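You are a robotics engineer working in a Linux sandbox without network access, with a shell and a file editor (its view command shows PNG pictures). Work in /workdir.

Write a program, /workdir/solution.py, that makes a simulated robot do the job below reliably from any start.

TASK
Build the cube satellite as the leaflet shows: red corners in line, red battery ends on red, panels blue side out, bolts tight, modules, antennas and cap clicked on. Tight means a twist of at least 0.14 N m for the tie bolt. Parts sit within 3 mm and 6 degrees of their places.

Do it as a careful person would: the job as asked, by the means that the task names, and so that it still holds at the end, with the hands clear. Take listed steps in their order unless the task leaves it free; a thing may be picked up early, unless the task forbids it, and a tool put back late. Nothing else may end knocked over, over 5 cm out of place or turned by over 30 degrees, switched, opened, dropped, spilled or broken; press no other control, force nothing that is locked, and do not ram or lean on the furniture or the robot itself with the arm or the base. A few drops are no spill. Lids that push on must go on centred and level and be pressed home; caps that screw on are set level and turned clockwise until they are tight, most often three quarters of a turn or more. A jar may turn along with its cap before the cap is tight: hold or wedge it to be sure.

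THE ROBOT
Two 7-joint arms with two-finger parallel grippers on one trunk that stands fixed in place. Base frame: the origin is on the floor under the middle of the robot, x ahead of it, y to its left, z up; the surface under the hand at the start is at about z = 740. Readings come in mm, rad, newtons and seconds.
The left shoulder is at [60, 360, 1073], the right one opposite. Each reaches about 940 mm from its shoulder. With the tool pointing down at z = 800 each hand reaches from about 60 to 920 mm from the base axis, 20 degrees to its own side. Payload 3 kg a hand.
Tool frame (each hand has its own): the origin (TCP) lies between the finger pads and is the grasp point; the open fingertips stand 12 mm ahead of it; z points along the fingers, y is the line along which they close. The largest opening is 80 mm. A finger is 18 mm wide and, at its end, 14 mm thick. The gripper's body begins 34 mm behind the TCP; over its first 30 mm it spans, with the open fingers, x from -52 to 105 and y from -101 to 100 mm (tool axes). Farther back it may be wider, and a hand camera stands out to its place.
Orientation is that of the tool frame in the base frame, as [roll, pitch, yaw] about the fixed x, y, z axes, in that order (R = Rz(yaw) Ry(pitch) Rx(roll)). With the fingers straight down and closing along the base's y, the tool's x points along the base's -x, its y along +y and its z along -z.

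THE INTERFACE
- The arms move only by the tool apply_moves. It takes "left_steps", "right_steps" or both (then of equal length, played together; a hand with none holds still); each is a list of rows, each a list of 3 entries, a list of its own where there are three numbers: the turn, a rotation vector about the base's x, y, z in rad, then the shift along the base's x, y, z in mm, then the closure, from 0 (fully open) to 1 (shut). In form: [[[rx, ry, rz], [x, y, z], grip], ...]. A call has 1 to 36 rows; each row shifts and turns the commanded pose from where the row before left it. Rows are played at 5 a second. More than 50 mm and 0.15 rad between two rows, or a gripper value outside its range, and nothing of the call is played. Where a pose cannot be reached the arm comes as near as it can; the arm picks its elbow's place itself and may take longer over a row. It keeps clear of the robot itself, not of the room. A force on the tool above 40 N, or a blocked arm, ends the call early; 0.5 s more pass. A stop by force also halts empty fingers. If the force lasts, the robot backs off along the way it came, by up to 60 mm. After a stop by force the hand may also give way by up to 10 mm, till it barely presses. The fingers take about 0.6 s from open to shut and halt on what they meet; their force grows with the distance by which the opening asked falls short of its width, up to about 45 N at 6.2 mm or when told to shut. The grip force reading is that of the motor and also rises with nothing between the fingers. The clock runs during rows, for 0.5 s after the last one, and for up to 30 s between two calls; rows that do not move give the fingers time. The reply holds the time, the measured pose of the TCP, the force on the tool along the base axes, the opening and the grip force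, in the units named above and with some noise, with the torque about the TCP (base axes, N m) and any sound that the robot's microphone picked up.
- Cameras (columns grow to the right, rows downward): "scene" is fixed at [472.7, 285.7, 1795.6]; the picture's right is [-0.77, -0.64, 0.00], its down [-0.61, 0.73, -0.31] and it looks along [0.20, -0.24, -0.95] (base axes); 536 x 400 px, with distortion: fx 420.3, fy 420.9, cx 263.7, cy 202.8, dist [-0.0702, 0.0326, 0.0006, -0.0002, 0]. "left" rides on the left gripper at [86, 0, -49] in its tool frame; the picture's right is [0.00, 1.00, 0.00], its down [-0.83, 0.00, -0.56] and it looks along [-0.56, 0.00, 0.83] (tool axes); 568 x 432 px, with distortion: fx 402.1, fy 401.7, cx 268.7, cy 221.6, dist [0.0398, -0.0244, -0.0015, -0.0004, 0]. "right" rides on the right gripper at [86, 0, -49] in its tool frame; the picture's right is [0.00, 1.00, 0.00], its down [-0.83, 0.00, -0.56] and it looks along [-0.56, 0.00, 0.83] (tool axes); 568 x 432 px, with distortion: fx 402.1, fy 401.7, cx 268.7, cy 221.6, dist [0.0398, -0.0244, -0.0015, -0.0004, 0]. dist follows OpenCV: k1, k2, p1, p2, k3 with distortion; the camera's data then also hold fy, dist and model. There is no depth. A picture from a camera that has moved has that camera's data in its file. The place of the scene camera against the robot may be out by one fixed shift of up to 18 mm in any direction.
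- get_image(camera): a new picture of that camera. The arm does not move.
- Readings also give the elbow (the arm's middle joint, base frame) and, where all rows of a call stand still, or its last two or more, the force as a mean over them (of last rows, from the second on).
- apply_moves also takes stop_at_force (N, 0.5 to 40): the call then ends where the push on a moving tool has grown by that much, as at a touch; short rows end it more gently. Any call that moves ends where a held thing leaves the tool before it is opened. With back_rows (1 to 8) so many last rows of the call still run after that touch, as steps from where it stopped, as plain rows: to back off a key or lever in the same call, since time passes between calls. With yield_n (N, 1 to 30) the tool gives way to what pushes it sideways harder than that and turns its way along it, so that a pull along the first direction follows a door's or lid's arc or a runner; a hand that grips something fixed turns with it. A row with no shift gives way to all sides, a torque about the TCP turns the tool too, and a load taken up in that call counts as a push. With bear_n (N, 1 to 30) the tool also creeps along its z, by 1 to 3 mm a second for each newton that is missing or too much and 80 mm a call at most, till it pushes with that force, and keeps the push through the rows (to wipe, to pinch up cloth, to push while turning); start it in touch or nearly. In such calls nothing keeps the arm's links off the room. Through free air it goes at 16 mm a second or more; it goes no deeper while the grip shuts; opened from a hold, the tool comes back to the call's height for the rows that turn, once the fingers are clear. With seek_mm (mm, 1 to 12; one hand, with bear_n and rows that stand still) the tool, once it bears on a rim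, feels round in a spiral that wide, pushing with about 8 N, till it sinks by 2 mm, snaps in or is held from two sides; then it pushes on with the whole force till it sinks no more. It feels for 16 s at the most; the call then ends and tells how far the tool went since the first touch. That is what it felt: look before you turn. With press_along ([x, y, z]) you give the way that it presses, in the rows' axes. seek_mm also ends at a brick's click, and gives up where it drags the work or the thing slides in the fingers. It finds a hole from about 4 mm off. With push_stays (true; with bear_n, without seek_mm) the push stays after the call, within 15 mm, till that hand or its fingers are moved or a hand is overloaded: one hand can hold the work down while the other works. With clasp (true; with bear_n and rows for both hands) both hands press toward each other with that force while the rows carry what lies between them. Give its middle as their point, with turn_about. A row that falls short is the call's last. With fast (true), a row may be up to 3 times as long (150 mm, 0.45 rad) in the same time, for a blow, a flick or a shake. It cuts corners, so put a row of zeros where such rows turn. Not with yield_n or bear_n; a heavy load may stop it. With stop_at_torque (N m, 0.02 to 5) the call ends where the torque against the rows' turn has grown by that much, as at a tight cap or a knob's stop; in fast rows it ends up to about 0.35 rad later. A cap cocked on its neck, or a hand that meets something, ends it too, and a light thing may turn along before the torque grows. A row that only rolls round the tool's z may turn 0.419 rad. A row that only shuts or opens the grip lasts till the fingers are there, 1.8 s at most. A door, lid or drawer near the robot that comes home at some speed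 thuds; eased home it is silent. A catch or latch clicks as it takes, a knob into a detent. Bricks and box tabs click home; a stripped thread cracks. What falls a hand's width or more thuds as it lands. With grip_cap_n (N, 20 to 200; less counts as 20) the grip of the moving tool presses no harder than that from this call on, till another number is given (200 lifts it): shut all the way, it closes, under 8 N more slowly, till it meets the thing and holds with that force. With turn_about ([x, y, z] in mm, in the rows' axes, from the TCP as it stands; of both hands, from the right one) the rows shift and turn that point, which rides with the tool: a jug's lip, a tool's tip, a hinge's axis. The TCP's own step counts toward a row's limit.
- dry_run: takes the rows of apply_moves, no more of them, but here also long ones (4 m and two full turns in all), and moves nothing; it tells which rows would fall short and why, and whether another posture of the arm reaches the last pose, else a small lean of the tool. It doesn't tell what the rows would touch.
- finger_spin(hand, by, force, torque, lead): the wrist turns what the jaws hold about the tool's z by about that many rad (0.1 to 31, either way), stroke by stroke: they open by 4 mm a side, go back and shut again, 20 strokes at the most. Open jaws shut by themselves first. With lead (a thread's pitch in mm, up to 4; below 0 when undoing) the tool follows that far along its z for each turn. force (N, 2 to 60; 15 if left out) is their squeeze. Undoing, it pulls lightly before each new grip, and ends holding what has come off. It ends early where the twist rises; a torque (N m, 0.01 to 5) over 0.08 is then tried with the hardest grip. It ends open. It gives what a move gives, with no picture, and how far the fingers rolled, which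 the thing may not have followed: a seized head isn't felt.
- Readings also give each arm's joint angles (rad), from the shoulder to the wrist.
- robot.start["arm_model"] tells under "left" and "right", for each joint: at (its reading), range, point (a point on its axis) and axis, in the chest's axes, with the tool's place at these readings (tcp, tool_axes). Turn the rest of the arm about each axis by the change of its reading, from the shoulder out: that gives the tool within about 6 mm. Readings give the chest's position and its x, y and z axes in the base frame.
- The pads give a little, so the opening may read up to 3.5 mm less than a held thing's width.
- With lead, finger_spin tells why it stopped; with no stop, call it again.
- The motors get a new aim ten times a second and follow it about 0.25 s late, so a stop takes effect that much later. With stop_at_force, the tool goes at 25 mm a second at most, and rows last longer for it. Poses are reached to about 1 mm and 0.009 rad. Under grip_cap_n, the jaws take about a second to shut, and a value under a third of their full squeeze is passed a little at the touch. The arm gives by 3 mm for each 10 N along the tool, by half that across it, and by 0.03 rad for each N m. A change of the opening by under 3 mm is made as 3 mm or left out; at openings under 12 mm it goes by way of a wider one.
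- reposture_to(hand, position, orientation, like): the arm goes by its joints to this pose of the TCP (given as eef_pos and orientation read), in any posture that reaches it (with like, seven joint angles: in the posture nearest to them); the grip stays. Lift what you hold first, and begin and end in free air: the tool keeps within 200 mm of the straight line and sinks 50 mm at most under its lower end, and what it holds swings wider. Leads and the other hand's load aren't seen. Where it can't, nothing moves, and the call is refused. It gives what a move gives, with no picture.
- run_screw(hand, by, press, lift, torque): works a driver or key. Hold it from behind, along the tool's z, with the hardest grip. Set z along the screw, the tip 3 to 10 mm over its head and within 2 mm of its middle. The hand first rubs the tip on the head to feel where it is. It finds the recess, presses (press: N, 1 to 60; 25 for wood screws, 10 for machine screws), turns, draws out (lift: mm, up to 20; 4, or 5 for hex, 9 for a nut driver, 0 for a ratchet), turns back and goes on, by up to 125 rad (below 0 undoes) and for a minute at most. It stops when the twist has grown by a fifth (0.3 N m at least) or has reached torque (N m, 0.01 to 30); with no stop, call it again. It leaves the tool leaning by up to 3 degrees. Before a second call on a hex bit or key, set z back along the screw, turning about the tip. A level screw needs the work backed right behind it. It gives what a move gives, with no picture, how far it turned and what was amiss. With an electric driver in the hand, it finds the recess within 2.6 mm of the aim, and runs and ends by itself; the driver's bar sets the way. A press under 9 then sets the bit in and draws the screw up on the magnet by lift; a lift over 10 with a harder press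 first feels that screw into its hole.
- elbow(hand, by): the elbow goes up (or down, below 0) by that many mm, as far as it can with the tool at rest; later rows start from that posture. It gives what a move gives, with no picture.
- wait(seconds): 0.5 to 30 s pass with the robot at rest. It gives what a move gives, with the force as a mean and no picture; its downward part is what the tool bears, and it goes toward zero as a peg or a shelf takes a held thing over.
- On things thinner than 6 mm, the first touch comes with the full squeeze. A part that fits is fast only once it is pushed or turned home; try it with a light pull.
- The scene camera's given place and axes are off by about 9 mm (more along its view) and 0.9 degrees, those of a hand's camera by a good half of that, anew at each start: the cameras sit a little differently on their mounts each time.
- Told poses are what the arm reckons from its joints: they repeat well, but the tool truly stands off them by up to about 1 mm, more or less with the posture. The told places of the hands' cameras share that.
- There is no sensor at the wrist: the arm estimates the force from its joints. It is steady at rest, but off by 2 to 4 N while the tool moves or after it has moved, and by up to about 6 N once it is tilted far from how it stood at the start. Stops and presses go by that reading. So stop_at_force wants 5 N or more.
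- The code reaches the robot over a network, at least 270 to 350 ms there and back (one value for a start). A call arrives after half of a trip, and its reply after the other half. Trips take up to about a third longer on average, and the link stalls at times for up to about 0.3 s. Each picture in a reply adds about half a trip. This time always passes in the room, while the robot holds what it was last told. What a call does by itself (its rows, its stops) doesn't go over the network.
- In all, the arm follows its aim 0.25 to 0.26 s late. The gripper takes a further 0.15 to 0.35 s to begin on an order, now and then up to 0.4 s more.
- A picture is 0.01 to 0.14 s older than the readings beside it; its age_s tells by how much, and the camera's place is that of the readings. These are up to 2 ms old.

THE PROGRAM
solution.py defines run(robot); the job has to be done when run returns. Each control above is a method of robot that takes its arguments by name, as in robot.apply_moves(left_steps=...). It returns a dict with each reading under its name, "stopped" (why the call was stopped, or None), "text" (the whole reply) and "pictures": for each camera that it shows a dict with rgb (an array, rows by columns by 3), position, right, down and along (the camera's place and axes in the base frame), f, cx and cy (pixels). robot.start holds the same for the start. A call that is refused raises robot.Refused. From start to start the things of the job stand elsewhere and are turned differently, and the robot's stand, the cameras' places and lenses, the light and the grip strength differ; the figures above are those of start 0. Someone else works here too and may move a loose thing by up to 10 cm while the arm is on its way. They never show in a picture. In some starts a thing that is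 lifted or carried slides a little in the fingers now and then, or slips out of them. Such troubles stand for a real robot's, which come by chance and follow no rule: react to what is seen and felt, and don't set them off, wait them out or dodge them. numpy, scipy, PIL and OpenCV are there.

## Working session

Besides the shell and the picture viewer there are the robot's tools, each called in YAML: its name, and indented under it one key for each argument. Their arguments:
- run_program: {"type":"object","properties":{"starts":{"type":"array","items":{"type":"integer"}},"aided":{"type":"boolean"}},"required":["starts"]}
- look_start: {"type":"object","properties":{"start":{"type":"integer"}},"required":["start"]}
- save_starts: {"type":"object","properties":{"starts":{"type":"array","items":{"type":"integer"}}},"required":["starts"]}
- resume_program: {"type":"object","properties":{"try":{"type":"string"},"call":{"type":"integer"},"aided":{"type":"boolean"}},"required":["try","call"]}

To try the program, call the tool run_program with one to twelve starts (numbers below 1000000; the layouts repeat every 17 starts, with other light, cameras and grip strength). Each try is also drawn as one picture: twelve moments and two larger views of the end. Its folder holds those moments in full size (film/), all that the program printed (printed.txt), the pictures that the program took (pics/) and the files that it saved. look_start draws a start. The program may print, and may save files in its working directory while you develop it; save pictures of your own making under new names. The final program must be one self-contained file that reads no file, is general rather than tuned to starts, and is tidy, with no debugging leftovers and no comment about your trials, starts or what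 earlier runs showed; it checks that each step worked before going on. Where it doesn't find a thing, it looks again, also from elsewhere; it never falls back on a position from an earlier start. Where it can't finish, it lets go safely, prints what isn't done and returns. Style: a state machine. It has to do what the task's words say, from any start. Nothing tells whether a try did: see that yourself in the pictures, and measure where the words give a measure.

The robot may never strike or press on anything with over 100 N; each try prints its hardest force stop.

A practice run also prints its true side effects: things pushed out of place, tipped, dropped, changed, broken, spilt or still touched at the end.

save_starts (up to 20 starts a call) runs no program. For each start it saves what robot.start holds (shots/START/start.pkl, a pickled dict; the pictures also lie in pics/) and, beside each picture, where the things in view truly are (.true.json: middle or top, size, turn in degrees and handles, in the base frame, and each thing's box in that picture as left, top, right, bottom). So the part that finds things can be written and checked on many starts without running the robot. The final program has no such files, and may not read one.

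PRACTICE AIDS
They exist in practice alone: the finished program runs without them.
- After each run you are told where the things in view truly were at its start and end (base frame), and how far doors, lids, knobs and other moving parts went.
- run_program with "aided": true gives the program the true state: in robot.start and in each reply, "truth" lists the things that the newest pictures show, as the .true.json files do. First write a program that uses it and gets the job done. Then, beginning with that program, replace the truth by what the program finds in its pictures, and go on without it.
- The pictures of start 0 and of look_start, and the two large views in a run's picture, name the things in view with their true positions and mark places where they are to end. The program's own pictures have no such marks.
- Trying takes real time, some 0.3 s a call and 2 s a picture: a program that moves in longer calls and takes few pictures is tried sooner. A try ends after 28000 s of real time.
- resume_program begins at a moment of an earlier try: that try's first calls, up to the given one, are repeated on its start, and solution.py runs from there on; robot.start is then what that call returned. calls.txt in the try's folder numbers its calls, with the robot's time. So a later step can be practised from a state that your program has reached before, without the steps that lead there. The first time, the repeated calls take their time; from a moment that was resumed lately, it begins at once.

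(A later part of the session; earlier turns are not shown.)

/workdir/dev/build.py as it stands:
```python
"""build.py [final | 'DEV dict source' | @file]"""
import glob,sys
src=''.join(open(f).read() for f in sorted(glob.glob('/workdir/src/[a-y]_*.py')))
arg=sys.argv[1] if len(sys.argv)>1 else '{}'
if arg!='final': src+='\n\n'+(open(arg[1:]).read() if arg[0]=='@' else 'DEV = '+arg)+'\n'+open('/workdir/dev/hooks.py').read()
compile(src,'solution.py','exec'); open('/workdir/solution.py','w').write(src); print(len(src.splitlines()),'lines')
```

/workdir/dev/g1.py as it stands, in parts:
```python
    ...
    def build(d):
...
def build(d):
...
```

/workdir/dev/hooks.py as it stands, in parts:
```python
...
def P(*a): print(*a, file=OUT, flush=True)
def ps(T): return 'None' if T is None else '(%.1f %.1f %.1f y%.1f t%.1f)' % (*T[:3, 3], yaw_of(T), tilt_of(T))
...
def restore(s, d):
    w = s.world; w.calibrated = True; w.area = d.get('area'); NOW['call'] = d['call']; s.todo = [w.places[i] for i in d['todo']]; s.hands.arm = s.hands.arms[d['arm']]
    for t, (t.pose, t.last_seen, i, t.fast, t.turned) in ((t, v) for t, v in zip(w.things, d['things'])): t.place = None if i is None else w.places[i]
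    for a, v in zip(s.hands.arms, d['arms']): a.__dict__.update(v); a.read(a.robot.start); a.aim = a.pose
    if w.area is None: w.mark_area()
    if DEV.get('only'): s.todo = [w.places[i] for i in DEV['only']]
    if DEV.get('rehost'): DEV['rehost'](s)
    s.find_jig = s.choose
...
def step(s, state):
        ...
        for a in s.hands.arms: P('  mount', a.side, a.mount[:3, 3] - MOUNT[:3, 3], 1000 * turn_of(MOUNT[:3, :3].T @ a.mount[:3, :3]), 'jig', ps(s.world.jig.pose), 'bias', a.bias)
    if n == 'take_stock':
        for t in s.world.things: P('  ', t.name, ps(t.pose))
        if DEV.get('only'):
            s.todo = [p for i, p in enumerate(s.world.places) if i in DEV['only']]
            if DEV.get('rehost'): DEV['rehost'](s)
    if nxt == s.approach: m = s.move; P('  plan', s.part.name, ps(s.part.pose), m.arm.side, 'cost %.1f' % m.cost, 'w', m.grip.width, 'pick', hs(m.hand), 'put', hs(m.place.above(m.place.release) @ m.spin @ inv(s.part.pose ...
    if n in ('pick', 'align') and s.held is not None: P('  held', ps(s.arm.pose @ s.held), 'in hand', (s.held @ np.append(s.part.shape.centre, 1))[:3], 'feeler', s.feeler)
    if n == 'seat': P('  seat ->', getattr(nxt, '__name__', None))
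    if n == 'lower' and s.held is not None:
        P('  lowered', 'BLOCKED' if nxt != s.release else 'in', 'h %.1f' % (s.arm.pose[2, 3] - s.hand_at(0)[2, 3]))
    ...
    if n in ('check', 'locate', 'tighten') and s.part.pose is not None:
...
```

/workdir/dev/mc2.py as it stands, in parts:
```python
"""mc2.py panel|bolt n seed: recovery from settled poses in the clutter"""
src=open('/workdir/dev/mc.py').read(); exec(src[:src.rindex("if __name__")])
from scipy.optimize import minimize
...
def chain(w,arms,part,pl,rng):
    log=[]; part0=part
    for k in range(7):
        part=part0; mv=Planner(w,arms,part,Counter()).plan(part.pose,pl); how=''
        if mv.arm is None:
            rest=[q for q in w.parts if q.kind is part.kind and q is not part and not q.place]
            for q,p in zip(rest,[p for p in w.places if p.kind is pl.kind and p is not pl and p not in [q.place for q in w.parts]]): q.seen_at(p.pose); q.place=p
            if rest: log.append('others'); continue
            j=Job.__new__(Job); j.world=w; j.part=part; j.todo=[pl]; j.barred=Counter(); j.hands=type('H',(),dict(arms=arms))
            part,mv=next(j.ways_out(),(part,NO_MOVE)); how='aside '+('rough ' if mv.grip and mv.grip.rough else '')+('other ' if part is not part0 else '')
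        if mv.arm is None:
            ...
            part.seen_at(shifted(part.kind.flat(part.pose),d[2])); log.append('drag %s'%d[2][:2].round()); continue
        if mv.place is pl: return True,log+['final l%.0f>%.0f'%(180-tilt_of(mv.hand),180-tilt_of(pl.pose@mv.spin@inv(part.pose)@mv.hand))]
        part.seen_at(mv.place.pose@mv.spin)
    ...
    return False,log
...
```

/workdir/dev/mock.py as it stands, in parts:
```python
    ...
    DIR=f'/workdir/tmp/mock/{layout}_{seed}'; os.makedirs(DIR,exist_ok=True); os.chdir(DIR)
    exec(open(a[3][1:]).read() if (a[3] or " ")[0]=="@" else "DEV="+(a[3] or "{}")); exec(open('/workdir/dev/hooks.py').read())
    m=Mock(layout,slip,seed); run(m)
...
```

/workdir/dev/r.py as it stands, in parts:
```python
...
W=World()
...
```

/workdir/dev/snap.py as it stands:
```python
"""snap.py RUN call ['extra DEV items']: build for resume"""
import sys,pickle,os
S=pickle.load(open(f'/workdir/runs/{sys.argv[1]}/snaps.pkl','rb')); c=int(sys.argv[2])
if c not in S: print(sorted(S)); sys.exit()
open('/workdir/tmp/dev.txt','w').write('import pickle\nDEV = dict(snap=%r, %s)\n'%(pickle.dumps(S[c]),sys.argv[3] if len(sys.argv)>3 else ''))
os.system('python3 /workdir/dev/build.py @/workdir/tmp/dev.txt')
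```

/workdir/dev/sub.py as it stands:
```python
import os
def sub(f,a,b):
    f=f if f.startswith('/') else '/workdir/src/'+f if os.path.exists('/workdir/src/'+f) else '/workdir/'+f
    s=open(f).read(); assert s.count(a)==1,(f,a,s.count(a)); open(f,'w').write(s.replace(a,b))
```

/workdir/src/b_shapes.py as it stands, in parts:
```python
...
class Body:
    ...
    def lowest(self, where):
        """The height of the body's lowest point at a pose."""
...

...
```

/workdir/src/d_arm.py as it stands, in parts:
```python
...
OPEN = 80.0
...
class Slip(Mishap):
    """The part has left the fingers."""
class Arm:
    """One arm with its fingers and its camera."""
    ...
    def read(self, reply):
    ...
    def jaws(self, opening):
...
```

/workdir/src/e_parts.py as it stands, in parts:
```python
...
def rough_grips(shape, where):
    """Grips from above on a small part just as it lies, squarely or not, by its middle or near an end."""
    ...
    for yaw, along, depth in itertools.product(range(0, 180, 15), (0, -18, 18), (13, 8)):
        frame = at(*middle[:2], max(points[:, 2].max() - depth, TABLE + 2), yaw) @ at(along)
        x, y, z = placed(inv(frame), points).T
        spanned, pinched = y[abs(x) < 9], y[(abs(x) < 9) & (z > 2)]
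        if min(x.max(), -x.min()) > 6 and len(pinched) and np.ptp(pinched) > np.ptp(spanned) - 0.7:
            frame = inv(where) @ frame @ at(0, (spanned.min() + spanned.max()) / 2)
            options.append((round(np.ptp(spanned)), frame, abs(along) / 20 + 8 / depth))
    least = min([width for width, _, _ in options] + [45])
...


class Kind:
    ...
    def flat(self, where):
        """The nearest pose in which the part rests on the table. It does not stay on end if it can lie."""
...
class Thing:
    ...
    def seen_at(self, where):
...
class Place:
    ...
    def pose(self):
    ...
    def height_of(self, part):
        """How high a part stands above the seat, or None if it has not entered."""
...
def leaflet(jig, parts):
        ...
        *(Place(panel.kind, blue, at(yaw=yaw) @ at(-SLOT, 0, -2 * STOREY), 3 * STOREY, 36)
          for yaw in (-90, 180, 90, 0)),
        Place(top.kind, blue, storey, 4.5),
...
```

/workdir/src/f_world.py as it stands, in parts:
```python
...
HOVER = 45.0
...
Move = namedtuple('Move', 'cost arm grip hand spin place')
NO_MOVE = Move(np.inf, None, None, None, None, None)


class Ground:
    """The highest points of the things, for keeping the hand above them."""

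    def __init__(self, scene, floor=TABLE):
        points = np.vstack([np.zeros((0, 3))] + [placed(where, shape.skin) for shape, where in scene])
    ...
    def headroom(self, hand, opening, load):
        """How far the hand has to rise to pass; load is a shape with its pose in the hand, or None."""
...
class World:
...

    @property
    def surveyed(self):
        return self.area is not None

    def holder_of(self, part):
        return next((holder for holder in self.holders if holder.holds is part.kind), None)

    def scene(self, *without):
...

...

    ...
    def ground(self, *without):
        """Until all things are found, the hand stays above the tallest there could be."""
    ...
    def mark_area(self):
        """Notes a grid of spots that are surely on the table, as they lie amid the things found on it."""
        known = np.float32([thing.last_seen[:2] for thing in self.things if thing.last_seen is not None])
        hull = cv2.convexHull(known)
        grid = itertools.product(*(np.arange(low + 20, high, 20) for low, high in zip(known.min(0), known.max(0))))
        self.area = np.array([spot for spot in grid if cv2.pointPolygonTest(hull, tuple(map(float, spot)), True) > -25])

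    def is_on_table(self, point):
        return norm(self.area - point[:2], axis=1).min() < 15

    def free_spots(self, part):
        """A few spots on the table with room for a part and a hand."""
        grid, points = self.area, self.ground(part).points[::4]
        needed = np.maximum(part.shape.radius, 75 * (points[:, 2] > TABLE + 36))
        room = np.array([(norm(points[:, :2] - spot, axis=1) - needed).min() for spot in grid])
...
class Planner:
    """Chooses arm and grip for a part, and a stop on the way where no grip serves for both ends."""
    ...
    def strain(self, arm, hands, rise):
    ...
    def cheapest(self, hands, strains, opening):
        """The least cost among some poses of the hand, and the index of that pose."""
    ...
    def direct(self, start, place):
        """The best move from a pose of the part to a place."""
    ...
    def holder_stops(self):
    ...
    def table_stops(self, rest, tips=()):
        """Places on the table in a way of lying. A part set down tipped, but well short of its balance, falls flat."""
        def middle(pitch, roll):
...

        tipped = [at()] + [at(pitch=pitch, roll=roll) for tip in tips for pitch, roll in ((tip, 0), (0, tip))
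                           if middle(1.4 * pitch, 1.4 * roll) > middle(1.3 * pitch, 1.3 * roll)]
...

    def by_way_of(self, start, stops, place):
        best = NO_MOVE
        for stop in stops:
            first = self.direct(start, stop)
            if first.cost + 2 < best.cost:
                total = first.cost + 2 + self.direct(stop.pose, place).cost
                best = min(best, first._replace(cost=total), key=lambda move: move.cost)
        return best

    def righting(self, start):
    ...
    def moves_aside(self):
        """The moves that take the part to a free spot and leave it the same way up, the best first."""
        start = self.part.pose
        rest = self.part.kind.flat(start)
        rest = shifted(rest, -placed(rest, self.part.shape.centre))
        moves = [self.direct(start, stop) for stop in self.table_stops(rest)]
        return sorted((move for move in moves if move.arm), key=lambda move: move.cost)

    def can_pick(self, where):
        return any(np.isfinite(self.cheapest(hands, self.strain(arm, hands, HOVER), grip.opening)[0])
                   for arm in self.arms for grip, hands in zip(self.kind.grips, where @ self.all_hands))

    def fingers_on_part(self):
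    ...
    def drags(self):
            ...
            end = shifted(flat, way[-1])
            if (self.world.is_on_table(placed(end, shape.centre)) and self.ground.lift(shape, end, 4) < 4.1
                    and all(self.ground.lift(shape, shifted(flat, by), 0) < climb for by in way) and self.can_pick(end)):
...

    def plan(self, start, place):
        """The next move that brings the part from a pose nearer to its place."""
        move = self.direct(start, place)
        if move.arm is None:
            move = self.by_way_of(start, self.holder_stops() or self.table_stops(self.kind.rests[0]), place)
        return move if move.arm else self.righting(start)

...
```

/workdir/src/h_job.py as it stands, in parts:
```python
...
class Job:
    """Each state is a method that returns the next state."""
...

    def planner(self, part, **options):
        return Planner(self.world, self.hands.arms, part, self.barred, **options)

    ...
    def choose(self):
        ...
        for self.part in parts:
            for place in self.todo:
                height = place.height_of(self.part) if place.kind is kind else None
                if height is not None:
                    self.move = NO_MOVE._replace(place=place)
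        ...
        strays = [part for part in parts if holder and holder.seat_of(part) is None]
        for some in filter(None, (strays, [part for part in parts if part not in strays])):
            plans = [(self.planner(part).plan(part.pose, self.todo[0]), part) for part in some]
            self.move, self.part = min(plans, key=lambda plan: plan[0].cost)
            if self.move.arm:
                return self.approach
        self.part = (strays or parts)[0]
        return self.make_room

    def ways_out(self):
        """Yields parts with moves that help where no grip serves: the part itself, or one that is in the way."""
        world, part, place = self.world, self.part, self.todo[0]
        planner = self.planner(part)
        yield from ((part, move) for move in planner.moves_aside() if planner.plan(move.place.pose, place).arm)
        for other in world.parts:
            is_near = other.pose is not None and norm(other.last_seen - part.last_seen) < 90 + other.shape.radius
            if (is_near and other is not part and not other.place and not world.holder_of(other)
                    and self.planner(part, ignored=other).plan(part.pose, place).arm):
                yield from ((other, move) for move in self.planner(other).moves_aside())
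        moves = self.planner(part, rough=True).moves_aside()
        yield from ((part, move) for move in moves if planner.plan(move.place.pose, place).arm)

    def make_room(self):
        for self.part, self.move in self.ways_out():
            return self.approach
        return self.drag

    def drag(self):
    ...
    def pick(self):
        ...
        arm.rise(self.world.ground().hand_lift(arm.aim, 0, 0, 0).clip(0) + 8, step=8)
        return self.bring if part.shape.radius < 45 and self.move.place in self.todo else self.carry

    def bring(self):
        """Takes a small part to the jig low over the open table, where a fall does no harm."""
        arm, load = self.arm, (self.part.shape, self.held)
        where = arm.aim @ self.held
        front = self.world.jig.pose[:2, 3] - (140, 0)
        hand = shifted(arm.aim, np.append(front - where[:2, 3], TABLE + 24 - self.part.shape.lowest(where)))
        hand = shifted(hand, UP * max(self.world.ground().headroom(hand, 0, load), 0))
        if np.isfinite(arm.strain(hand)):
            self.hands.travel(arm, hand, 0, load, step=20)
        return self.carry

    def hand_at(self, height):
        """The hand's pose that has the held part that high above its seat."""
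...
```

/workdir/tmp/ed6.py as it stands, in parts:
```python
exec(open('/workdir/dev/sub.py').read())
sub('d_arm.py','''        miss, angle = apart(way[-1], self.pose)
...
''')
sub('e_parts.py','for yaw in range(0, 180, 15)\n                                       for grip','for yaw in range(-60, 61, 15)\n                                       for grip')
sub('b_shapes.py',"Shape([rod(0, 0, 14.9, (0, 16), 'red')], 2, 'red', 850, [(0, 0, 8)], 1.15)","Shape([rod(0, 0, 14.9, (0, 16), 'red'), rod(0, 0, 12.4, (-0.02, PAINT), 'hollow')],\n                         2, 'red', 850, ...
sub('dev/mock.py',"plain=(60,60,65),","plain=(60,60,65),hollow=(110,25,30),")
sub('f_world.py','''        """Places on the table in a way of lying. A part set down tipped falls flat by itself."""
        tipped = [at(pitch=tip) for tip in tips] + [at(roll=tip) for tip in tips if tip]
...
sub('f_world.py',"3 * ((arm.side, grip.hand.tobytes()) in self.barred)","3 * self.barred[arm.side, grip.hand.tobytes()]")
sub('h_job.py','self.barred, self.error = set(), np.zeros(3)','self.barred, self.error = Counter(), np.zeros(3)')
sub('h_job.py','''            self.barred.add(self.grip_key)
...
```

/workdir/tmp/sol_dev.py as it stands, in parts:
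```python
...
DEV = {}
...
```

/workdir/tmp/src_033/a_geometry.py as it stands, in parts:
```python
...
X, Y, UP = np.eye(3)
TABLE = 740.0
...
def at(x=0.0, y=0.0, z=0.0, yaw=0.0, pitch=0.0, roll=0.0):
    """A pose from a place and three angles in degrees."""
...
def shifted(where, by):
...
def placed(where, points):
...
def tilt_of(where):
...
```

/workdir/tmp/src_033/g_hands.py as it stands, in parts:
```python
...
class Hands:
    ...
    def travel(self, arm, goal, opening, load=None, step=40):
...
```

```bash
cd /workdir; python3 - <<'E'
exec(open('/workdir/dev/sub.py').read())
sub('e_parts.py','''        frame = at(*middle[:2], max(points[:, 2].max() - depth, TABLE + 2), yaw) @ at(along)
        x, y, z = placed(inv(frame), points).T
        spanned, pinched = y[abs(x) < 9], y[(abs(x) < 9) & (z > 2)]
        if min(x.max(), -x.min()) > 6 and len(pinched) and np.ptp(pinched) > np.ptp(spanned) - 0.7:
            frame = inv(where) @ frame @ at(0, (spanned.min() + spanned.max()) / 2)
''','''        frame = at(*middle[:2], 0, yaw) @ at(along)
        x, y, z = placed(inv(frame), points).T
        level = max(z[abs(x) < 9].max(initial=0) - depth, TABLE + 2)
        spanned, pinched = y[abs(x) < 9], y[(abs(x) < 9) & (z > level + 2)]
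        if min(x.max(), -x.min()) > 6 and len(pinched) and np.ptp(pinched) > np.ptp(spanned) - 0.7:
            frame = inv(where) @ frame @ at(0, (spanned.min() + spanned.max()) / 2, level)
''')
sub('e_parts.py',"for yaw in (-90, 180, 90, 0)),","for yaw in (-90, 180, 0, 90)),")
sub('f_world.py','''    def by_way_of(self, start, stops, place):
        best = NO_MOVE
        for stop in stops:
            first = self.direct(start, stop)
            if first.cost + 2 < best.cost:
                total = first.cost + 2 + self.direct(stop.pose, place).cost
                best = min(best, first._replace(cost=total), key=lambda move: move.cost)
        return best
''','''    def by_way_of(self, start, stops, places):
        best = NO_MOVE
        for stop in stops:
            first = self.direct(start, stop)
            if first.cost + 2 < best.cost:
                total = first.cost + 2 + min(self.direct(stop.pose, place).cost for place in places)
                best = least_costly([best, first._replace(cost=total)])
        return best
''')
sub('f_world.py','''NO_MOVE = Move(np.inf, None, None, None, None, None)

''','''NO_MOVE = Move(np.inf, None, None, None, None, None)


def least_costly(moves):
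    return min(moves, key=lambda move: move.cost)

''')
sub('f_world.py','''    def plan(self, start, place):
        """The next move that brings the part from a pose nearer to its place."""
        move = self.direct(start, place)
        if move.arm is None:
            move = self.by_way_of(start, self.holder_stops() or self.table_stops(self.kind.rests[0]), place)
''','''    def plan(self, start, places):
        """The next move that brings the part from a pose nearer to one of the places."""
        move = least_costly(self.direct(start, place) for place in places)
        if move.arm is None:
            move = self.by_way_of(start, self.holder_stops() or self.table_stops(self.kind.rests[0]), places)
''')
sub('f_world.py','''        return any(np.isfinite(self.cheapest(hands, self.strain(arm, hands, HOVER), grip.opening)[0])
                   for arm in self.arms for grip, hands in zip(self.kind.grips, where @ self.all_hands))
''','''        options = [*zip(self.kind.grips, where @ self.all_hands),
                   *((grip, where @ grip.hand[None]) for grip in rough_grips(self.part.shape, where))]
        return any(np.isfinite(self.cheapest(hands, self.strain(arm, hands, HOVER), grip.opening)[0])
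                   for arm in self.arms for grip, hands in options)
''')
sub('h_job.py','''        for some in filter(None, (strays, [part for part in parts if part not in strays])):
            plans = [(self.planner(part).plan(part.pose, self.todo[0]), part) for part in some]
            self.move, self.part = min(plans, key=lambda plan: plan[0].cost)
            if self.move.arm:
                return self.approach
        self.part = (strays or parts)[0]
        return self.make_room
''','''        places = self.open_places if strays else self.todo[:1]
        plans = [(self.planner(part).plan(part.pose, places), part) for part in strays or parts]
        self.move, self.part = min(plans, key=lambda plan: plan[0].cost)
        return self.approach if self.move.arm else self.make_room
''')
sub('h_job.py','''            for place in self.todo:
                height = place.height_of(self.part) if place.kind is kind else None
''','''            for place in self.open_places:
                height = place.height_of(self.part)
''')
sub('h_job.py','''    def planner(self, part, **options):''','''    @property
    def open_places(self):
        """The places that are left in the leaflet's first open step."""
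        return [place for place in self.todo if place.kind is self.todo[0].kind]

    def planner(self, part, **options):''')
sub('h_job.py','''        world, part, place = self.world, self.part, self.todo[0]
        planner = self.planner(part)
        yield from ((part, move) for move in planner.moves_aside() if planner.plan(move.place.pose, place).arm)
        for other in world.parts:
            is_near = other.pose is not None and norm(other.last_seen - part.last_seen) < 90 + other.shape.radius
            if (is_near and other is not part and not other.place and not world.holder_of(other)
                    and self.planner(part, ignored=other).plan(part.pose, place).arm):
                yield from ((other, move) for move in self.planner(other).moves_aside())
        moves = self.planner(part, rough=True).moves_aside()
        yield from ((part, move) for move in moves if planner.plan(move.place.pose, place).arm)

    def make_room(self):
        for self.part, self.move in self.ways_out():
            return self.approach
        return self.drag
''','''        part, places, planner = self.part, self.open_places, self.planner(self.part)
        others = [other for other in self.world.parts if other is not part and other.pose is not None and not other.place]
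        yield from ((part, move) for move in planner.moves_aside() if planner.plan(move.place.pose, places).arm)
        for other in others:
            if (norm(other.last_seen - part.last_seen) < 90 + other.shape.radius and not self.world.holder_of(other)
                    and self.planner(part, ignored=other).plan(part.pose, places).arm):
                yield from ((other, move) for move in self.planner(other).moves_aside())
        moves = self.planner(part, rough=True).moves_aside()
        yield from ((part, move) for move in moves if planner.plan(move.place.pose, places).arm)
        yield from ((other, self.planner(other).plan(other.pose, places[:1])) for other in others if other.kind is part.kind)

    def make_room(self):
        for part, move in self.ways_out():
            if move.arm:
                self.part, self.move = part, move
                return self.approach
        return self.drag
''')
sub('h_job.py','''        return self.bring if part.shape.radius < 45 and self.move.place in self.todo else self.carry

    def bring(self):
        """Takes a small part to the jig low over the open table, where a fall does no harm."""
        arm, load = self.arm, (self.part.shape, self.held)
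        where = arm.aim @ self.held
        front = self.world.jig.pose[:2, 3] - (140, 0)
        hand = shifted(arm.aim, np.append(front - where[:2, 3], TABLE + 24 - self.part.shape.lowest(where)))
        hand = shifted(hand, UP * max(self.world.ground().headroom(hand, 0, load), 0))
        if np.isfinite(arm.strain(hand)):
            self.hands.travel(arm, hand, 0, load, step=20)
        return self.carry
''','''        return self.bring if part.shape.radius < 60 and self.move.place.host else self.carry

    def bring(self):
        """Takes a small part out to the open strip before the jig, and low along it, where a fall does no harm."""
        arm, shape, load = self.arm, self.part.shape, (self.part.shape, self.held)
        strip = self.world.jig.pose[0, 3] - 140
        for hand, step in ((arm.aim, 40), (self.hand_at(0), 20)):
            where = hand @ self.held
            hand = shifted(hand, (strip - placed(where, shape.centre)[0], 0, TABLE + 24 - shape.lowest(where)))
            hand = shifted(hand, UP * max(self.world.ground().headroom(hand, 0, load), 0))
            if np.isfinite(arm.strain(hand)):
                self.hands.travel(arm, hand, 0, load, step)
        return self.carry
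''')
sub('dev/mc2.py','''        part=part0; mv=Planner(w,arms,part,Counter()).plan(part.pose,pl); how=''
        if mv.arm is None:
            rest=[q for q in w.parts if q.kind is part.kind and q is not part and not q.place]
            for q,p in zip(rest,[p for p in w.places if p.kind is pl.kind and p is not pl and p not in [q.place for q in w.parts]]): q.seen_at(p.pose); q.place=p
            if rest: log.append('others'); continue
            j=Job.__new__(Job); j.world=w; j.part=part; j.todo=[pl]; j.barred=Counter(); j.hands=type('H',(),dict(arms=arms))
            part,mv=next(j.ways_out(),(part,NO_MOVE)); how=''','''        todo=[p for p in w.places if p.kind is pl.kind and p not in [q.place for q in w.parts]]
        part=part0; mv=Planner(w,arms,part,Counter()).plan(part.pose,todo); how=''
        if mv.arm is None:
            j=Job.__new__(Job); j.world=w; j.part=part; j.todo=todo; j.barred=Counter(); j.hands=type('H',(),dict(arms=arms))
            part,mv=next((x for x in j.ways_out() if x[1].arm),(part,NO_MOVE)); how=''')
sub('dev/mc2.py',"        if mv.place is pl: return","        if mv.place in todo and part is not part0: part.seen_at(mv.place.pose); part.place=mv.place; log.append('other'); continue\n        if mv.place in todo: return")
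sub('dev/mc2.py',"tilt_of(pl.pose@mv.spin","tilt_of(mv.place.pose@mv.spin")
sub('dev/mc2.py',"for k in range(7)","for k in range(9)")
sub('dev/mc.py',".plan(part.pose,pl);",".plan(part.pose,[pl]);")
sub('dev/mc.py',"next(j.ways_out(),","next((x for x in j.ways_out() if x[1].arm and x[1].place is not pl),")
E
grep -n "plan(" dev/nom.py; python3 - <<'E'
exec(open('/workdir/dev/r.py').read())
print({p.name:round(p.shape.radius) for p in W.parts})
E
timeout 550 python3 dev/mc2.py panel 30 1 > tmp/o1 2>&1 & timeout 550 python3 dev/mc2.py bolt 30 1 > tmp/o2 2>&1; wait; cat tmp/o1 tmp/o2 | grep -v "^ok.*\['final" | cut -c1-230
```

```text
9:        mv,part=min(((Planner(w,arms,p,Counter()).plan(p.pose,pl),p) for p in parts),key=lambda x:x[0].cost)
{'yellow deck': 72, 'green deck': 72, 'blue deck': 72, 'top plate': 71, 'orange module': 20, 'purple module': 20, 'cell': 34, 'panel': 55, 'bolt': 57, 'cap': 23, 'antenna': 39}
ok   10 [650.  20. 741.] up [-1.  0.  0.] dir 10 ['aside (588 288 741 y10 t90)', 'final l40>50'] 1s
ok   10 [604. -77. 753.] up [1. 0. 0.] dir -71 ['aside (549 202 741 y-161 t90)', 'final l47>43'] 2s
ok   7 [ 620. -115.  749.] up [-0.98 -0.01  0.18] dir 95 ['other', 'drag [-13. -48.]', 'final l40>50'] 3s
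ok   7 [675. -13. 745.] up [ 0.99 -0.11 -0.  ] dir 166 ['other', 'aside other holder', 'other', 'other', 'drag [-35.  35.]', 'final l47>43'] 4s
ok   10 [ 612. -263.  741.] up [1. 0. 0.] dir -158 ['aside (658 106 741 y22 t90)', 'final l47>43'] 1s
ok   9 [631. -27. 750.] up [ 0.99 -0.07 -0.16] dir 115 ['aside (636 237 741 y-20 t90)', 'final l47>43'] 2s
ok   10 [ 638. -131.  747.] up [-0.98  0.17 -0.  ] dir -13 ['drag [-21. -21.]', 'aside (583 257 741 y32 t90)', 'final l40>50'] 2s
ok   10 [ 620. -114.  754.] up [-0.93 -0.36 -0.  ] dir -148 ['drag [  0. 140.]', 'final l40>50'] 2s
ok   7 [639. -79. 753.] up [1. 0. 0.] dir -86 ['other', 'aside other holder', 'other', 'other', 'drag [  0. 105.]', 'aside (588 292 741 y-176 t90)', 'final l47>43'] 4s
ok   9 [625. -99. 752.] up [-0.97 -0.04 -0.23] dir -99 ['other', 'drag [-38. -65.]', 'final l40>50'] 2s
ok   9 [660. -32. 750.] up [ 0.98 -0.07 -0.17] dir 112 ['aside (656 301 741 y22 t90)', 'final l47>43'] 1s
ok   7 [ 635. -111.  750.] up [-0.98 -0.06 -0.17] dir -109 ['other', 'drag [ -0. -50.]', 'aside (656 102 741 y161 t90)', 'final l40>50'] 2s
ok   9 [649.  -9. 748.] up [-0.99 -0.    0.16] dir -75 ['aside (557 240 741 y15 t90)', 'final l40>50'] 2s
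ok   9 [619. -24. 748.] up [ 0.98  0.2  -0.  ] dir 0 ['other', 'drag [35. 35.]', 'aside (587 275 741 y-180 t90)', 'final l47>43'] 3s
ok   9 [681. -16. 748.] up [ 0.99 -0.08 -0.11] dir 77 ['other', 'drag [-35.  35.]', 'aside (589 301 741 y166 t90)', 'final l47>43'] 3s
ok   8 [ 622. -108.  751.] up [ 0.98  0.11 -0.14] dir -127 ['aside (570 269 741 y-171 t90)', 'final l40>50'] 2s
failed 0 of 30
ok   13 [642.   4. 746.] up [0.   1.   0.07] dir 22 ['aside rough (577 273 743 y112 t86)', 'final l46>40'] 1s
ok   12 [649.  70. 751.] up [ 0.    1.   -0.03] dir -167 ['aside rough (662 288 743 y-77 t86)', 'final l46>40'] 2s
ok   12 [651.  11. 746.] up [0.   1.   0.07] dir 52 ['aside rough (584 242 743 y142 t86)', 'final l46>40'] 1s
ok   15 [ 630. -105.  749.] up [0.   0.99 0.11] dir 90 ['aside rough (656 329 743 y-45 t86)', 'final l46>40'] 1s
ok   13 [701.  46. 753.] up [-0.  1. -0.] dir -72 ['other', 'other', 'drag [-29.   8.]', 'aside rough (615 240 743 y153 t86)', 'final l46>40'] 6s
ok   14 [627. -55. 748.] up [0.   1.   0.04] dir 95 ['other', 'drag [  0. 105.]', 'aside rough (561 208 743 y140 t86)', 'final l46>40'] 4s
ok   14 [601.  41. 746.] up [-0.    1.    0.07] dir -22 ['aside rough (578 269 743 y113 t86)', 'final l46>40'] 1s
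ok   13 [662.  35. 746.] up [0.   1.   0.07] dir 80 ['aside rough (666 265 743 y-100 t86)', 'final l46>40'] 1s
ok   13 [626.  16. 746.] up [-0.    1.    0.07] dir -3 ['aside rough (587 257 743 y132 t86)', 'final l46>40'] 0s
ok   14 [588. -65. 753.] up [ 0.    1.   -0.05] dir -153 ['aside rough (579 269 743 y117 t86)', 'final l46>40'] 1s
ok   15 [ 630. -111.  746.] up [0.   1.   0.07] dir 158 ['drag [-30.   0.]', 'final l46>40'] 2s
ok   14 [627. -69. 752.] up [0.   0.99 0.12] dir 59 ['aside rough (772 319 743 y-76 t86)', 'final l46>40'] 1s
ok   14 [660. -58. 748.] up [0.   0.99 0.11] dir -161 ['aside rough (670 294 743 y-71 t86)', 'final l46>40'] 1s
ok   14 [ 643. -102.  748.] up [0.   1.   0.04] dir -97 ['aside rough (585 260 743 y128 t86)', 'final l46>40'] 1s
ok   12 [631.  85. 746.] up [0.   1.   0.07] dir 61 ['aside rough (575 280 743 y106 t86)', 'final l46>40'] 1s
ok   14 [652.  23. 746.] up [-0.    1.    0.07] dir -52 ['aside rough (613 439 743 y38 t86)', 'final l46>40'] 1s
ok   12 [601. -12. 752.] up [ 0.    1.   -0.05] dir 117 ['aside rough (682 274 743 y-108 t86)', 'final l46>40'] 2s
failed 0 of 30
```

```bash
cd /workdir; python3 - <<'E'
exec(open('/workdir/dev/sub.py').read())
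sub('f_world.py','''        """Notes a grid of spots that are surely on the table, as they lie amid the things found on it."""
        known = np.float32([thing.last_seen[:2] for thing in self.things if thing.last_seen is not None])
        hull = cv2.convexHull(known)
        grid = itertools.product(*(np.arange(low + 20, high, 20) for low, high in zip(known.min(0), known.max(0))))
        self.area = np.array([spot for spot in grid if cv2.pointPolygonTest(hull, tuple(map(float, spot)), True) > -25])

    def is_on_table(self, point):
        return norm(self.area - point[:2], axis=1).min() < 15

    def free_spots(self, part):
        """A few spots on the table with room for a part and a hand."""
        grid, points = self.area, self.ground(part).points[::4]
''','''        """Notes an outline within which there surely is table: that of the things found on it."""
        self.area = cv2.convexHull(np.float32(Ground(self.scene()).points[:, :2]))

    def is_on_table(self, shape, spot):
        return cv2.pointPolygonTest(self.area, tuple(map(float, spot[:2])), True) > 0.4 * shape.radius

    def free_spots(self, part):
        """A few spots on the table with room for a part and a hand."""
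        grid = itertools.product(*map(np.arange, self.area.min((0, 1)), self.area.max((0, 1)), (20, 20)))
        grid = np.array([spot for spot in grid if self.is_on_table(part.shape, spot)])
        points = self.ground(part).points[::4]
''')
sub('f_world.py',"self.world.is_on_table(placed(end, shape.centre))","self.world.is_on_table(shape, placed(end, shape.centre))")
sub('f_world.py','''        start = self.part.pose
        rest = self.part.kind.flat(start)
        rest = shifted(rest, -placed(rest, self.part.shape.centre))
        moves = [self.direct(start, stop) for stop in self.table_stops(rest)]
''','''        moves = [self.direct(self.part.pose, stop) for stop in self.table_stops(self.part.kind.flat(self.part.pose))]
''')
sub('f_world.py','''        tipped = [at()] + [''','''        rest = shifted(rest, -placed(rest, self.kind.shape.centre))
        tipped = [at()] + [''')
sub('dev/hooks.py',"    if w.area is None: w.mark_area()","    if w.area is None: w.mark_area()\n    if w.area.ndim == 2: w.area = cv2.convexHull(np.float32(w.area))")
sub('dev/nom.py',".plan(p.pose,pl)",".plan(p.pose,[pl])")
E
cat dev/nom.py; (timeout 500 python3 dev/nom.py 0 5 > tmp/o1 2>&1 &  timeout 500 python3 dev/mc2.py panel 20 2 > tmp/o2 2>&1; wait; cat tmp/o1; grep -v "^ok.*\['final" tmp/o2 | cut -c1-200)
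```

```text
"""nom.py: nominal plans for all layouts"""
src=open('/workdir/dev/mc.py').read(); exec(src[:src.index("\nif __name__=='__main__'")])
def hs(T): return '(y%.0f l%.0f)' % (np.degrees(np.arctan2(-T[1, 0] - T[0, 1], T[1, 1] - T[0, 0])), (180 - tilt_of(T)) * -np.sign(T[2, 0] * -1 or 1))
for layout in map(int,sys.argv[1:]):
    for idx in range(19):
        if layout and idx not in (0,3,4,5,6,11,16): continue
        w,arms,part,pl=stage(layout,idx)
        parts=[p for p in w.parts if p.kind is pl.kind and not p.place]
        mv,part=min(((Planner(w,arms,p,Counter()).plan(p.pose,[pl]),p) for p in parts),key=lambda x:x[0].cost)
        if mv.arm is None: print(layout,idx,part.name,'NONE'); continue
        print(layout,idx,part.name,mv.arm.side,'w',mv.grip.width,hs(mv.hand),hs(mv.place.above(mv.place.release)@mv.spin@inv(part.pose)@mv.hand),'FINAL' if mv.place is pl else 'RELAY','cost %.1f'%mv.cost,flush=True)
0 0 yellow deck left w 11.8 (y-95 l-0) (y-90 l-0) FINAL cost 0.3
0 1 cell left w 18 (y-90 l-0) (y-90 l-0) FINAL cost 1.1
0 2 cell left w 64 (y-0 l-0) (y0 l-0) RELAY cost 3.3
0 3 green deck left w 20 (y-77 l-0) (y-90 l-0) FINAL cost 0.3
0 4 orange module left w 30 (y3 l-25) (y0 l-25) FINAL cost 5.4
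0 5 blue deck left w 20 (y-98 l-0) (y-90 l-0) FINAL cost 0.3
0 6 purple module left w 30 (y157 l10) (y-0 l10) FINAL cost 0.5
0 7 panel right w 2 (y-89 l36) (y180 l36) FINAL cost 3.9
0 8 panel right w 70.4 (y-0 l3) (y180 l6) RELAY cost 8.3
0 9 panel right w 70.4 (y180 l14) (y180 l12) FINAL cost 1.0
0 10 panel right w 70.4 (y180 l26) (y-90 l24) FINAL cost 2.8
0 11 top plate left w 23.6 (y-1 l-0) (y0 l-0) FINAL cost 0.0
0 12 bolt left w 19.4 (y60 l7) (y-135 l6) FINAL cost 0.4
0 13 bolt left w 19.4 (y-150 l12) (y165 l12) FINAL cost 0.9
0 14 bolt right w 19.4 (y0 l6) (y-150 l6) FINAL cost 0.4
0 15 bolt right w 19.4 (y0 l18) (y-150 l18) FINAL cost 1.0
0 16 cap right w 29 (y-30 l20) (y-150 l20) FINAL cost 1.2
0 17 antenna right w 4 (y45 l29) (y-150 l30) FINAL cost 2.3
0 18 antenna right w 4 (y-15 l12) (y-150 l12) FINAL cost 0.6
5 0 yellow deck left w 11.8 (y-91 l-0) (y-90 l-0) FINAL cost 0.3
5 3 green deck left w 20 (y-118 l-0) (y-90 l-0) FINAL cost 0.4
5 4 orange module right w 30 (y-11 l-20) (y-0 l-20) FINAL cost 1.8
5 5 blue deck left w 20 (y-92 l-0) (y-90 l-0) FINAL cost 0.3
5 6 purple module left w 30 (y-28 l-0) (y0 l-0) FINAL cost 0.4
5 11 top plate left w 23.6 (y1 l-0) (y-0 l-0) FINAL cost 0.0
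5 16 cap left w 29 (y135 l10) (y30 l10) FINAL cost 0.9
ok   10 [ 616. -221.  741.] up [-1.  0.  0.] dir -144 ['aside (650 93 741 y171 t90)', 'final l40>50'] 2s
FAIL 10 [ 657. -155.  743.] up [ 1.   -0.03  0.04] dir 57 [] 2s
ok   8 [642. -40. 752.] up [-0.98  0.09 -0.19] dir 115 ['aside (644 260 741 y160 t90)', 'final l40>50'] 1s
ok   10 [668.  48. 748.] up [-0.99  0.1  -0.08] dir -128 ['aside (663 286 741 y-173 t90)', 'final l40>50'] 1s
ok   9 [640.  -1. 746.] up [ 0.99 -0.11  0.03] dir -109 ['aside (593 390 741 y161 t90)', 'final l47>43'] 0s
ok   9 [692. -61. 779.] up [ 0.36 -0.   -0.93] dir -165 ['aside (672 300 741 y15 t90)', 'final l47>43'] 2s
ok   10 [661.  30. 746.] up [-0.99 -0.13  0.  ] dir 107 ['drag [-30.   0.]', 'final l47>43'] 2s
ok   8 [ 635. -230.  753.] up [-0.96  0.27 -0.06] dir -171 ['aside other holder', 'other', 'other', 'drag [25. 43.]', 'aside (655 287 741 y-172 t90)', 'final l40>50'] 3s
failed 1 of 20
```

```bash
cd /workdir; cat > dev/drop2.py <<'E'
def forced(s, n, nxt):
    if n == 'give_up' and s.todo and DEV.get('skip', True):
        NOW.setdefault('mishaps', []).append('SKIPPED ' + s.todo[0].kind.name); s.part.place = s.todo.pop(0); s.part.fast = True; s.tries = 0; s.held = None
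        if s.part.pose is None: s.part.last_seen = None
        return s.choose
    if n == 'pick' and s.held is not None and not getattr(s.part, 'dropped', 0):
        s.part.dropped = 1
        rng = NOW.setdefault('rng', np.random.default_rng(int(abs(s.arm.mount[0, 3]) * 1e4) + DEV.get('seed', 0)))
        if rng.random() < DEV['p'].get(s.part.name, 0): NOW['fuse'] = int(rng.integers(*DEV.get('rows', (4, 42))))
    if n == 'align': NOW['fuse'] = None
    return nxt
_call = Arm.call
def call(arm, control, **kw):
    rows = kw.get(arm.side + '_steps')
    if control == 'apply_moves' and NOW.get('fuse') is not None:
        if NOW['fuse'] < len(rows):
            s = NOW['job']; k = NOW['fuse']; NOW['fuse'] = None; rows = rows[:k + 2]
            for r in rows[k:]: r[2] = 1 - min(s.move.grip.width + 12, OPEN) / OPEN
            _call(arm, control, **{arm.side + '_steps': rows}); arm.aim = arm.pose; arm.jaws(min(s.move.grip.width + 12, OPEN)); arm.opening = 0
            P('  FORCED DROP', ps(arm.pose @ s.held)); raise Slip('forced')
        NOW['fuse'] -= len(rows)
    _call(arm, control, **kw)
Arm.call = call
E
python3 - <<'E'
exec(open('/workdir/dev/sub.py').read())
sub('dev/build.py',"+open('/workdir/dev/hooks.py').read()","+open('/workdir/dev/hooks.py').read()+(open('/workdir/dev/drop2.py').read()+'DEV[\"after\"] = forced\\n' if ' p=' in (open(arg[1:]).read() if arg[0]=='@' else arg)[-300:] else '')")
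sub('dev/hooks.py',"    if n == 'seat': P(","    if n == 'drag': P('  dragged to', s.part.last_seen)\n    if n == 'seat': P(")
E
grep -n -B3 "plan panel" runs/033_start101/out.txt | head -5; python3 dev/snap.py 033_start101 275 "notight=True, only=list(range(7,11)), rows=(16,30), p=dict(panel=1)"
```

```text
576-ACCEPT t567 cpu73 rt1142 tries 0.5 purple module
577-  snap 274
578-CHOOSE t567 cpu73 rt1142 tries 0 purple module
579:  plan panel (820.4 -216.3 743.9 y0.2 t0.2) right cost 4.2 w 2 pick (820.1 -218.5 818.8 y-90 l36) put (767.9 145.9 872.9 y180 l36) to (770.0 145.9 762.0 y-90.1 t0.0) FINAL
--
[53, 72, 90, 107, 125, 142, 161, 167, 238, 255, 274, 293, 298, 316, 333, 338, 357, 361, 378, 382, 400, 418, 436, 455, 473, 483, 493, 502, 511, 533, 556, 563, 583]
```

```bash
cd /workdir; python3 dev/snap.py 033_start101 274 "notight=True, only=list(range(7,11)), rows=(16,30), p=dict(panel=1)"
```

```text
2183 lines
```

resume_program:
  try: "033_start101"
  call: 274
  aided: true

```text
start 101: the program ran to its end; ended at 1196 s after 185 calls; force stops 0; side effects: none; picture: runs/034_start101/film.png
truly, at the start (base frame, mm): yellow battery deck middle [621.0, 214.0, 757.0], turned -89.0 degrees; green computer deck middle [645.0, 437.0, 757.0], turned -90.0 degrees; blue radio deck middle [877.0, 263.0, 757.0], turned -79.0 degrees; top plate middle [855.0, 443.0, 751.0], turned -58.0 degrees; battery cell middle [609.0, -70.0, 755.0], turned -90.0 degrees; battery cell middle [651.0, -70.0, 755.0], turned -90.0 degrees; solar panel middle [820.0, -124.0, 785.0], turned -90.0 degrees; solar panel middle [820.0, -216.0, 785.0], turned -90.0 degrees; solar panel middle [868.0, -124.0, 785.0], turned -90.0 degrees; solar panel middle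 [870.0, -216.0, 785.0], turned -90.0 degrees; orange plug in module middle [678.0, -148.0, 750.0], turned -65.0 degrees; purple plug in module middle [605.0, -220.0, 750.0], turned -128.0 degrees; tie bolt middle [730.0, -50.0, 800.0], turned -90.0 degrees; tie bolt middle [730.0, -94.0, 800.0], turned -90.0 degrees; tie bolt middle [730.0, -138.0, 800.0], turned -90.0 degrees; tie bolt middle [730.0, -182.0, 800.0], turned -90.0 degrees
truly, at the end (base frame, mm): yellow battery deck middle [770.0, 99.0, 779.0], turned -90.0 degrees; green computer deck middle [770.0, 99.0, 807.0], turned -90.0 degrees; blue radio deck middle [770.0, 99.0, 835.0], turned -90.0 degrees; top plate middle [855.0, 443.0, 751.0], turned -58.0 degrees; solar panel middle [770.0, 53.0, 803.0], turned 0.0 degrees; solar panel middle [817.0, 99.0, 803.0], turned 90.0 degrees; solar panel middle [770.0, 146.0, 803.0], turned -180.0 degrees; solar panel middle [834.0, -213.0, 761.0], turned -83.0 degrees; purple plug in module middle [744.0, 99.0, 832.0], turned 90.0 degrees; tie bolt middle [730.0, -50.0, 800.0], turned -90.0 degrees; tie bolt middle [730.0, -94.0, 800.0], turned -90.0 degrees; tie bolt middle [730.0, -138.0, 800.0], turned -90.0 degrees; tie bolt middle [730.0, -182.0, 800.0], turned -90.0 degrees; whip antenna middle [730.0, -245.0, 783.0], turned -90.0 degrees; whip antenna middle [730.0, -285.0, 783.0], turned -90.0 degrees; lens cap middle [728.0, -355.0, 748.0], turned -84.0 degrees
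Stopped: no grip takes the panel to its place
The satellite is built.
t1196 rt2012 blocked {'panel': 2} | mishaps {'panel:forced': 4, 'panel:the hand did not arrive': 1, 'panel:no grip takes the panel to its place': 4, 'SKIPPED panel': 1}
```

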